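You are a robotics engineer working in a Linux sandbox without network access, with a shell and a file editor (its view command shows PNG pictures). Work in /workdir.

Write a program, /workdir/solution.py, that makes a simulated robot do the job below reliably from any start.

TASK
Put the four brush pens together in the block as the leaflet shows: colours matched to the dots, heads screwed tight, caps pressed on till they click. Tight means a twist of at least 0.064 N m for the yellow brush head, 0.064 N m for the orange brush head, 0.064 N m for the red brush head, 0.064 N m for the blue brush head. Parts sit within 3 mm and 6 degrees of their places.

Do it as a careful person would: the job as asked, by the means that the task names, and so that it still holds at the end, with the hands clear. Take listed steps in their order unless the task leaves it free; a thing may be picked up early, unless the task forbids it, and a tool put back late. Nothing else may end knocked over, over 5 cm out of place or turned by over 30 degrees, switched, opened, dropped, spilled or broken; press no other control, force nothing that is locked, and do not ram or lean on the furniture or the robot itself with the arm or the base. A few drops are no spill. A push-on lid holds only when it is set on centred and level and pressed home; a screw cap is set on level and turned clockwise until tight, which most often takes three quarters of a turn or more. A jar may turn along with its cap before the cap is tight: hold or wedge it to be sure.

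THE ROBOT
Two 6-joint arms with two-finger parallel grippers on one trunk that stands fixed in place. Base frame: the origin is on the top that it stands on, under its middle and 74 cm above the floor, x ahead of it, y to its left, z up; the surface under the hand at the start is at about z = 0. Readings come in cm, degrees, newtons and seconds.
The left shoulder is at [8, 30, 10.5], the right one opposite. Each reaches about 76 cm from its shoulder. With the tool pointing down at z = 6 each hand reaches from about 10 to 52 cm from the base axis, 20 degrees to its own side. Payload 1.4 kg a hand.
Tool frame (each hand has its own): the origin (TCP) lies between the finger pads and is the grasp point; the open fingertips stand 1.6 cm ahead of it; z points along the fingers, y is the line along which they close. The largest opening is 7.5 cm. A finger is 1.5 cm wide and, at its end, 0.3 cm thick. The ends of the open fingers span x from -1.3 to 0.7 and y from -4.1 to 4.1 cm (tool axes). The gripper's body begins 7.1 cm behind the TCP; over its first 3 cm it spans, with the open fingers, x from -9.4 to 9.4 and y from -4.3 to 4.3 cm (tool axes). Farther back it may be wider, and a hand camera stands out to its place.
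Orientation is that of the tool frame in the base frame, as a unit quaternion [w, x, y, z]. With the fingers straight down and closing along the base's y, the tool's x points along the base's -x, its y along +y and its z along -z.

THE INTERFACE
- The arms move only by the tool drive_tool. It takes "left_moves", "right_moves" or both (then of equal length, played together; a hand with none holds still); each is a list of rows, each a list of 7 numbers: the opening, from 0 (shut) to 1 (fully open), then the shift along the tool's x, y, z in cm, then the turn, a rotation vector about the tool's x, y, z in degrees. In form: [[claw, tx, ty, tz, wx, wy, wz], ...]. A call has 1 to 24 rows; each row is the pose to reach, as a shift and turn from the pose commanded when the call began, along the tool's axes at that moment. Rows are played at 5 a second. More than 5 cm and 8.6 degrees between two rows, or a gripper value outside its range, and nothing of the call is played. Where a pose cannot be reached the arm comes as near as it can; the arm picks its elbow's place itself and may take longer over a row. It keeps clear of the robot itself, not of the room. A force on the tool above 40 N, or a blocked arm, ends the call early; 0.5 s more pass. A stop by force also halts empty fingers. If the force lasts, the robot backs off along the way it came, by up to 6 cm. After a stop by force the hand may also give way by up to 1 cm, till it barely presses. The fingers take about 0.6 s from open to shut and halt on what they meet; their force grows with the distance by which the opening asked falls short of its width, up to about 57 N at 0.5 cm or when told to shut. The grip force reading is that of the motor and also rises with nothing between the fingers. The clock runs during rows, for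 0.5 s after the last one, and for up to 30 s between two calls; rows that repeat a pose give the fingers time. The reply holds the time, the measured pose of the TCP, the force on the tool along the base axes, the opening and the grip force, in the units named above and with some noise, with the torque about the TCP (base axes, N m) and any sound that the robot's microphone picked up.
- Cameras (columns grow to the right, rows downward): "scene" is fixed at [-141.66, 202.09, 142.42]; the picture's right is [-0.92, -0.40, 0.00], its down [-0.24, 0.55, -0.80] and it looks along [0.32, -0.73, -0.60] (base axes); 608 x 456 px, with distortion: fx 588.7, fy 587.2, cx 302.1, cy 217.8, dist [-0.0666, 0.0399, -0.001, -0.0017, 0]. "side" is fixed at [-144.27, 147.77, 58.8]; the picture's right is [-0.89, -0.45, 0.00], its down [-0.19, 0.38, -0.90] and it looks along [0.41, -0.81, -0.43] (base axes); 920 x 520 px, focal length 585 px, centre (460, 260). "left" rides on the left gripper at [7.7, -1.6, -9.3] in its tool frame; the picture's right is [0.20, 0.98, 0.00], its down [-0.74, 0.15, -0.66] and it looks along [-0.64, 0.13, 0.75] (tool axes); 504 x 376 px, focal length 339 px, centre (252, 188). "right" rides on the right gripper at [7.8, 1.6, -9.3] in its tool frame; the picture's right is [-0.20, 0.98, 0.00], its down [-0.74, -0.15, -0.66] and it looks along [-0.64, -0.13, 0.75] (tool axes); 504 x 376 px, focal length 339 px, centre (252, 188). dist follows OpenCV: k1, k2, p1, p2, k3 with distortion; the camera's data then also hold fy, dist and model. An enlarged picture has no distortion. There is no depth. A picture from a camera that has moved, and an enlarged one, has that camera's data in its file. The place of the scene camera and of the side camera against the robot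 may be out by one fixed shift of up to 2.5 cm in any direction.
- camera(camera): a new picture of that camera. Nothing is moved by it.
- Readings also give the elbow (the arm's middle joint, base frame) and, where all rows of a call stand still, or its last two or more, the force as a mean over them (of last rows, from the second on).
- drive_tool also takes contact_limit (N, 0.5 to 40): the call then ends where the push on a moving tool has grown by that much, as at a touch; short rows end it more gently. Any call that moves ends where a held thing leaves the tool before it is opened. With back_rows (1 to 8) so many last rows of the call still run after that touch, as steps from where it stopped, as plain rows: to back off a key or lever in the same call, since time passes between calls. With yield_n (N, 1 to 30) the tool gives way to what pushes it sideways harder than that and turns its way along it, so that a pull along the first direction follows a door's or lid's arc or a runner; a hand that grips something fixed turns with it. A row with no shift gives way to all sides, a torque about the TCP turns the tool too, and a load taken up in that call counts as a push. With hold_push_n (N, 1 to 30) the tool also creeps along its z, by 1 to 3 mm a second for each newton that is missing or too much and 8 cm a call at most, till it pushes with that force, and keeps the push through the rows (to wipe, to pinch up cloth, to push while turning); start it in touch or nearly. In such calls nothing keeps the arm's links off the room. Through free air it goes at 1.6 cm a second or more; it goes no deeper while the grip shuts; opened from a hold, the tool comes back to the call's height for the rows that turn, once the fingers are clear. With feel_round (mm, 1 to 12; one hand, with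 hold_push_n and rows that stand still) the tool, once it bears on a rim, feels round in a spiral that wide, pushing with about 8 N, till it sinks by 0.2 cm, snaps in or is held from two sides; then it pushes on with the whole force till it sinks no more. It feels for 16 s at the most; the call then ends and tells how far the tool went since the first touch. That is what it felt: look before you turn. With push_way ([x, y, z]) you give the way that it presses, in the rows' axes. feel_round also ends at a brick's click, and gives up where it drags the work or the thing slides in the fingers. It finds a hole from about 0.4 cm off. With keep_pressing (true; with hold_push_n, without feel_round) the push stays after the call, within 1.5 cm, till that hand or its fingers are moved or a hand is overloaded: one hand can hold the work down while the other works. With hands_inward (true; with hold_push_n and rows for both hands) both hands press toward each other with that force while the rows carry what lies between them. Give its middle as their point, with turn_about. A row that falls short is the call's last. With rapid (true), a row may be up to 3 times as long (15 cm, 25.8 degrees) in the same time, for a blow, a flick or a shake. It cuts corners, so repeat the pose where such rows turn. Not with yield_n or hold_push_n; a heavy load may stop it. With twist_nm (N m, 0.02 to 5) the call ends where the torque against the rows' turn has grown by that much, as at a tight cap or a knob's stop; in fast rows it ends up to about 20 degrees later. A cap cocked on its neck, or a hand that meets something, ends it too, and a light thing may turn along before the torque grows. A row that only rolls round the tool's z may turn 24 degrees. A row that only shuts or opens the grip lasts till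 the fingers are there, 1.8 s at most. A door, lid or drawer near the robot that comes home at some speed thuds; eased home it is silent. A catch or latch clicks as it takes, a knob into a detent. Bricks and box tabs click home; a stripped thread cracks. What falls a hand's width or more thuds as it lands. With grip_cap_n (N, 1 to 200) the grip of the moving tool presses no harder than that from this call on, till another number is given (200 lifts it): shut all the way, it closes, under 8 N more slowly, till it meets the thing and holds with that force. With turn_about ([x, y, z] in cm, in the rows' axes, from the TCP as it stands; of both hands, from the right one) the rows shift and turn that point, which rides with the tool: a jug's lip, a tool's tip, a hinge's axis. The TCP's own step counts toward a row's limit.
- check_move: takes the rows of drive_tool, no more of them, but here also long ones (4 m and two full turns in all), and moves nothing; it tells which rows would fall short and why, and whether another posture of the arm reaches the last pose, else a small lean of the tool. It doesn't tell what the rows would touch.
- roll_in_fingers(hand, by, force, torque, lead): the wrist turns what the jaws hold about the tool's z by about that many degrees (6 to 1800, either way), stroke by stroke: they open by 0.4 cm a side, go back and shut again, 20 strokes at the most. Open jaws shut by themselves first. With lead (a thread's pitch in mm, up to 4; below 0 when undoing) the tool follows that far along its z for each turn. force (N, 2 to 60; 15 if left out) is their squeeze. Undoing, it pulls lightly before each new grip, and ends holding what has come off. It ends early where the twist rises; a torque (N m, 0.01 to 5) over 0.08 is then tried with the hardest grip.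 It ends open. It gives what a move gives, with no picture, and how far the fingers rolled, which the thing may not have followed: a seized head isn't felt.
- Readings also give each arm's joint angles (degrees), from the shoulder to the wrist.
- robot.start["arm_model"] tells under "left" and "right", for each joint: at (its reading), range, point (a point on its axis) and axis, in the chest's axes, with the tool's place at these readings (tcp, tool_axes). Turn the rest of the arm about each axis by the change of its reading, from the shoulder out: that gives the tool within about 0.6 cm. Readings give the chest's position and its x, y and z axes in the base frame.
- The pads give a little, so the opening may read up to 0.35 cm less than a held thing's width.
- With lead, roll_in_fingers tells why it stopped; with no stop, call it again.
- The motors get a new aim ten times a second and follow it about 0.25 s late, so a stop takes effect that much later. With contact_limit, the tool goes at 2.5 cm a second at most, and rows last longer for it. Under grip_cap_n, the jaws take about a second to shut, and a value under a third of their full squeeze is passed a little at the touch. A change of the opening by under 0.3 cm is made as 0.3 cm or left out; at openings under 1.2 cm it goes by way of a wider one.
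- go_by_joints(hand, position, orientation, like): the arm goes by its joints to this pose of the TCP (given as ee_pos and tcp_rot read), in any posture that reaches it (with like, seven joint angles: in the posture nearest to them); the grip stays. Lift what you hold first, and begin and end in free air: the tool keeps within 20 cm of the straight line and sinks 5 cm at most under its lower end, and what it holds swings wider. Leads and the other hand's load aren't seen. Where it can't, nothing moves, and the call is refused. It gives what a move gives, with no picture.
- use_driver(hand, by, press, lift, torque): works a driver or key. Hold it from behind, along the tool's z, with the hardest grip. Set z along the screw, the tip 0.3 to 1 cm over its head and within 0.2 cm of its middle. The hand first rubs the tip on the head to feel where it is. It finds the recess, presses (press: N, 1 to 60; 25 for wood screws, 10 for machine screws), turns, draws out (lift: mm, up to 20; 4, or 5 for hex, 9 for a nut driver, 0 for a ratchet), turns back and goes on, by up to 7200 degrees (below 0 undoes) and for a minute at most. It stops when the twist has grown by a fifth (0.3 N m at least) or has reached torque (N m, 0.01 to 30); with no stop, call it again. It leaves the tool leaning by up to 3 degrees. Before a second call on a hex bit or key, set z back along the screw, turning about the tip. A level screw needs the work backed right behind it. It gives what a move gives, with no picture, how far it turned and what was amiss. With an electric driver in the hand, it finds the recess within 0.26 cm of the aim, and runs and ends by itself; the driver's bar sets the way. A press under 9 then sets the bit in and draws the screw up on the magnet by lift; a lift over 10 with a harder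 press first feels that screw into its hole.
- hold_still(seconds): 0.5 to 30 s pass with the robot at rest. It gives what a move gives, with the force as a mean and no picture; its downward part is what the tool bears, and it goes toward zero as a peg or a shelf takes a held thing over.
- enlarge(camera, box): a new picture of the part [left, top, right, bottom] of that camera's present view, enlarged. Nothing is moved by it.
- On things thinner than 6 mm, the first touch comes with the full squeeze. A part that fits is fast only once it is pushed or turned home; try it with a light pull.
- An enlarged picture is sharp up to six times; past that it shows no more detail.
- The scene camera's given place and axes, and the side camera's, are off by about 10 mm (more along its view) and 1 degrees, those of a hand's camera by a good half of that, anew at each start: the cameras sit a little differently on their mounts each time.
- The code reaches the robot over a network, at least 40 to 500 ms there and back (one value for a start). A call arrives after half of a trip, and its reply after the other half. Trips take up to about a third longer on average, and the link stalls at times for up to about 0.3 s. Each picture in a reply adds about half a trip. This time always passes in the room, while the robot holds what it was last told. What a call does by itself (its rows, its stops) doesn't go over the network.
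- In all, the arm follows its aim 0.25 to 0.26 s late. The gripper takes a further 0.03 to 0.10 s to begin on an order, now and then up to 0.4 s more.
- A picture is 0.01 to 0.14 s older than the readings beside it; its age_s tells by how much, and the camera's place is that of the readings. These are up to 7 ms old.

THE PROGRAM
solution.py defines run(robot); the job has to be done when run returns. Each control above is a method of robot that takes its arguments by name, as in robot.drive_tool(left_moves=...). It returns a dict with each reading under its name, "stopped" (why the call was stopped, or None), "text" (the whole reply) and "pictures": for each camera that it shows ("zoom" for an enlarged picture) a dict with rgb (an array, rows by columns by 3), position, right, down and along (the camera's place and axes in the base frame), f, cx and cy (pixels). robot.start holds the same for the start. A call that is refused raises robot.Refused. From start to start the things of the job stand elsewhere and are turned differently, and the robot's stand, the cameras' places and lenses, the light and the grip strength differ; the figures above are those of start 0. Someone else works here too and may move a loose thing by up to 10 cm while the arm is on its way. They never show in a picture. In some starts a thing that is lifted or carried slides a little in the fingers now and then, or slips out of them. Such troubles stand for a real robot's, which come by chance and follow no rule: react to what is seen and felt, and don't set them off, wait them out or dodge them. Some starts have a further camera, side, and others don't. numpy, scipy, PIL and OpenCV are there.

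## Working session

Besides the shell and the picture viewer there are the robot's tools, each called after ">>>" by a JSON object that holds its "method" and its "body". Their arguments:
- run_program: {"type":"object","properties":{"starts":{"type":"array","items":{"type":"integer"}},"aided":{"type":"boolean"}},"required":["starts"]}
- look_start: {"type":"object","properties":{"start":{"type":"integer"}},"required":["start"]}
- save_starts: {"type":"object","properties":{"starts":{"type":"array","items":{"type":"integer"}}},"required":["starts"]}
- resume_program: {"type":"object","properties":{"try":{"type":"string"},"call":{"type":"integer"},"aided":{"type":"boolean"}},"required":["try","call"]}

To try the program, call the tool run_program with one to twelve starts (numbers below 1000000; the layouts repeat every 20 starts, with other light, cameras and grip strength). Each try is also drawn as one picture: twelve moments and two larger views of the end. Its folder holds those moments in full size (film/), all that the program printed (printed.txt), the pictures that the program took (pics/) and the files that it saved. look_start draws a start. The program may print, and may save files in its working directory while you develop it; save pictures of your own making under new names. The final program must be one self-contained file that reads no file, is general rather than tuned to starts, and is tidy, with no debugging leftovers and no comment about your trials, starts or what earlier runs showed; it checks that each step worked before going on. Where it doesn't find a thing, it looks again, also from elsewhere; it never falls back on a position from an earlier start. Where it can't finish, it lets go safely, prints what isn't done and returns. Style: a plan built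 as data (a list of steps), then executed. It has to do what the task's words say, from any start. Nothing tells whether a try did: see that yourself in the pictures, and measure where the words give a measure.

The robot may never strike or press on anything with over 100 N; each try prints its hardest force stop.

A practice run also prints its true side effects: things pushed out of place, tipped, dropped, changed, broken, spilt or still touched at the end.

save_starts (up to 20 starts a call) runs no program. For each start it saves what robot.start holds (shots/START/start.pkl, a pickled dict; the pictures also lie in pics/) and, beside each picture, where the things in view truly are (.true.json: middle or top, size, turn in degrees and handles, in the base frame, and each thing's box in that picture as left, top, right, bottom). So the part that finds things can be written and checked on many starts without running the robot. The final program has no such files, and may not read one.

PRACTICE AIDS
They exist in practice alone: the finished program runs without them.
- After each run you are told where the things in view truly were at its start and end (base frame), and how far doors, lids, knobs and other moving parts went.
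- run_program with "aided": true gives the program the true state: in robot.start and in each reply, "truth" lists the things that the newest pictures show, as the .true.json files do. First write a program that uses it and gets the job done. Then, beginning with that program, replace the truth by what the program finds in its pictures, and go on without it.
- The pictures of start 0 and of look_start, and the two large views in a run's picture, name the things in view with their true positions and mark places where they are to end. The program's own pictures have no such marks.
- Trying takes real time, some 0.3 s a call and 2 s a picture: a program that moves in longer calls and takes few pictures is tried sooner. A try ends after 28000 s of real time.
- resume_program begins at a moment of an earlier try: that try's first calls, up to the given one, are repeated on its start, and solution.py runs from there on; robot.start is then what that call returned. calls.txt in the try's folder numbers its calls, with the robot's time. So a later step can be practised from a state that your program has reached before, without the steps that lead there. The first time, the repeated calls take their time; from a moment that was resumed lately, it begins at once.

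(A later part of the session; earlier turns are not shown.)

View /tmp/end200.png

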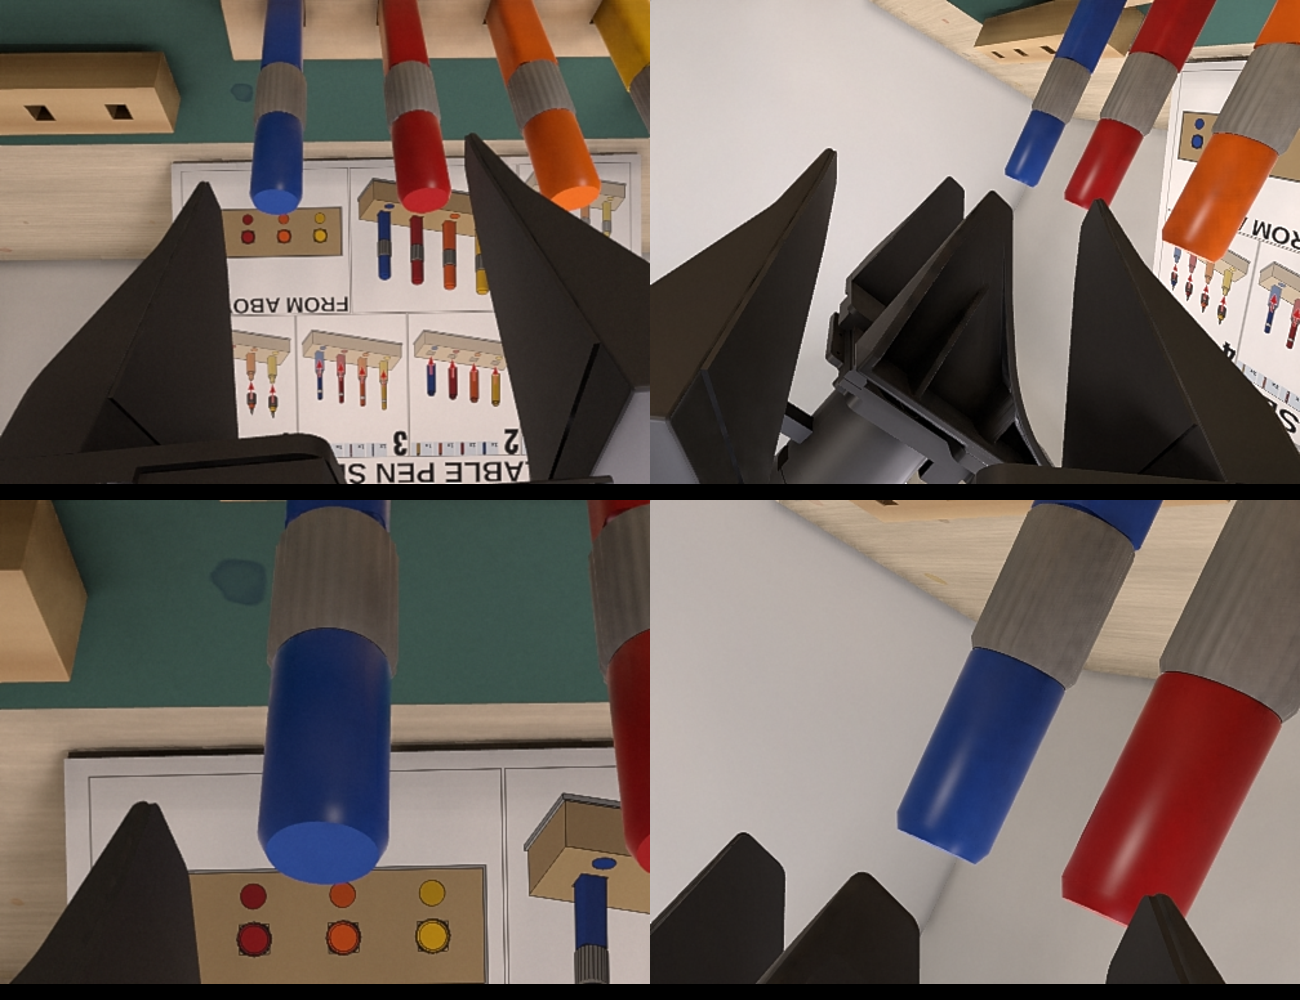

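```bash
cd /workdir && python -c "
from PIL import Image, ImageDraw
import glob,os
d='runs/022_start200/pics/'
fs=sorted(glob.glob(d+'*.png'),key=lambda f:int(os.path.basename(f).split('_')[0]))[-24:-4]
W=Image.new('RGB',(1500,900))
for i,f in enumerate(fs):
    im=Image.open(f).convert('RGB');s=min(300/im.width,225/im.height); im=im.resize((int(im.width*s),int(im.height*s)))
    ImageDraw.Draw(im).text((3,3),os.path.basename(f),fill=(0,255,255))
    W.paste(im,((i%5)*300,(i//5)*225))
W.save('/tmp/end200b.png')"
```

```text
(no output)
```

View /tmp/end200b.png

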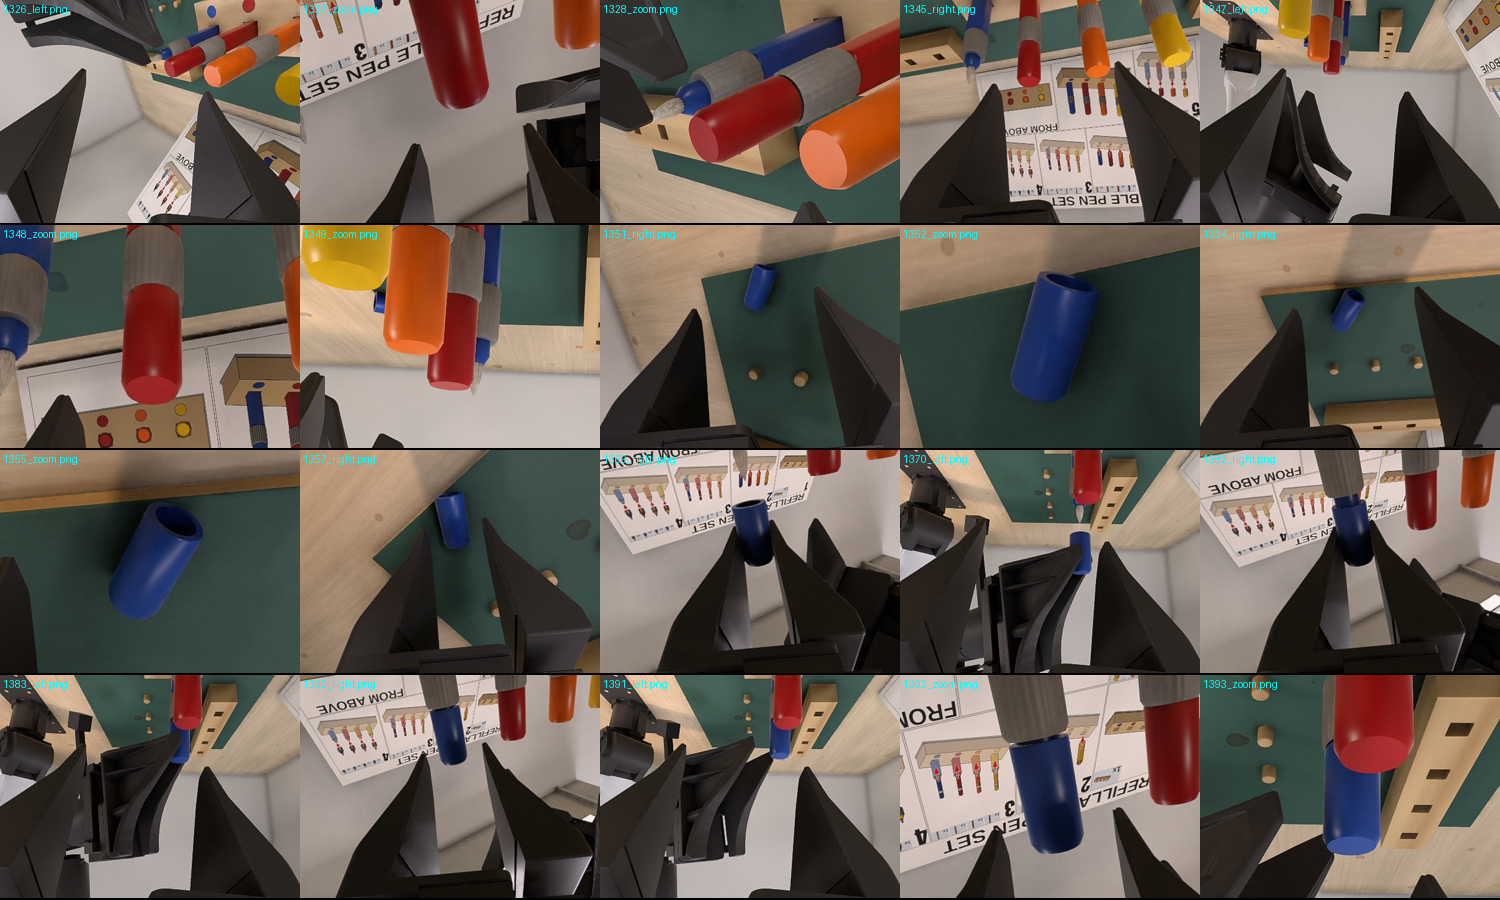

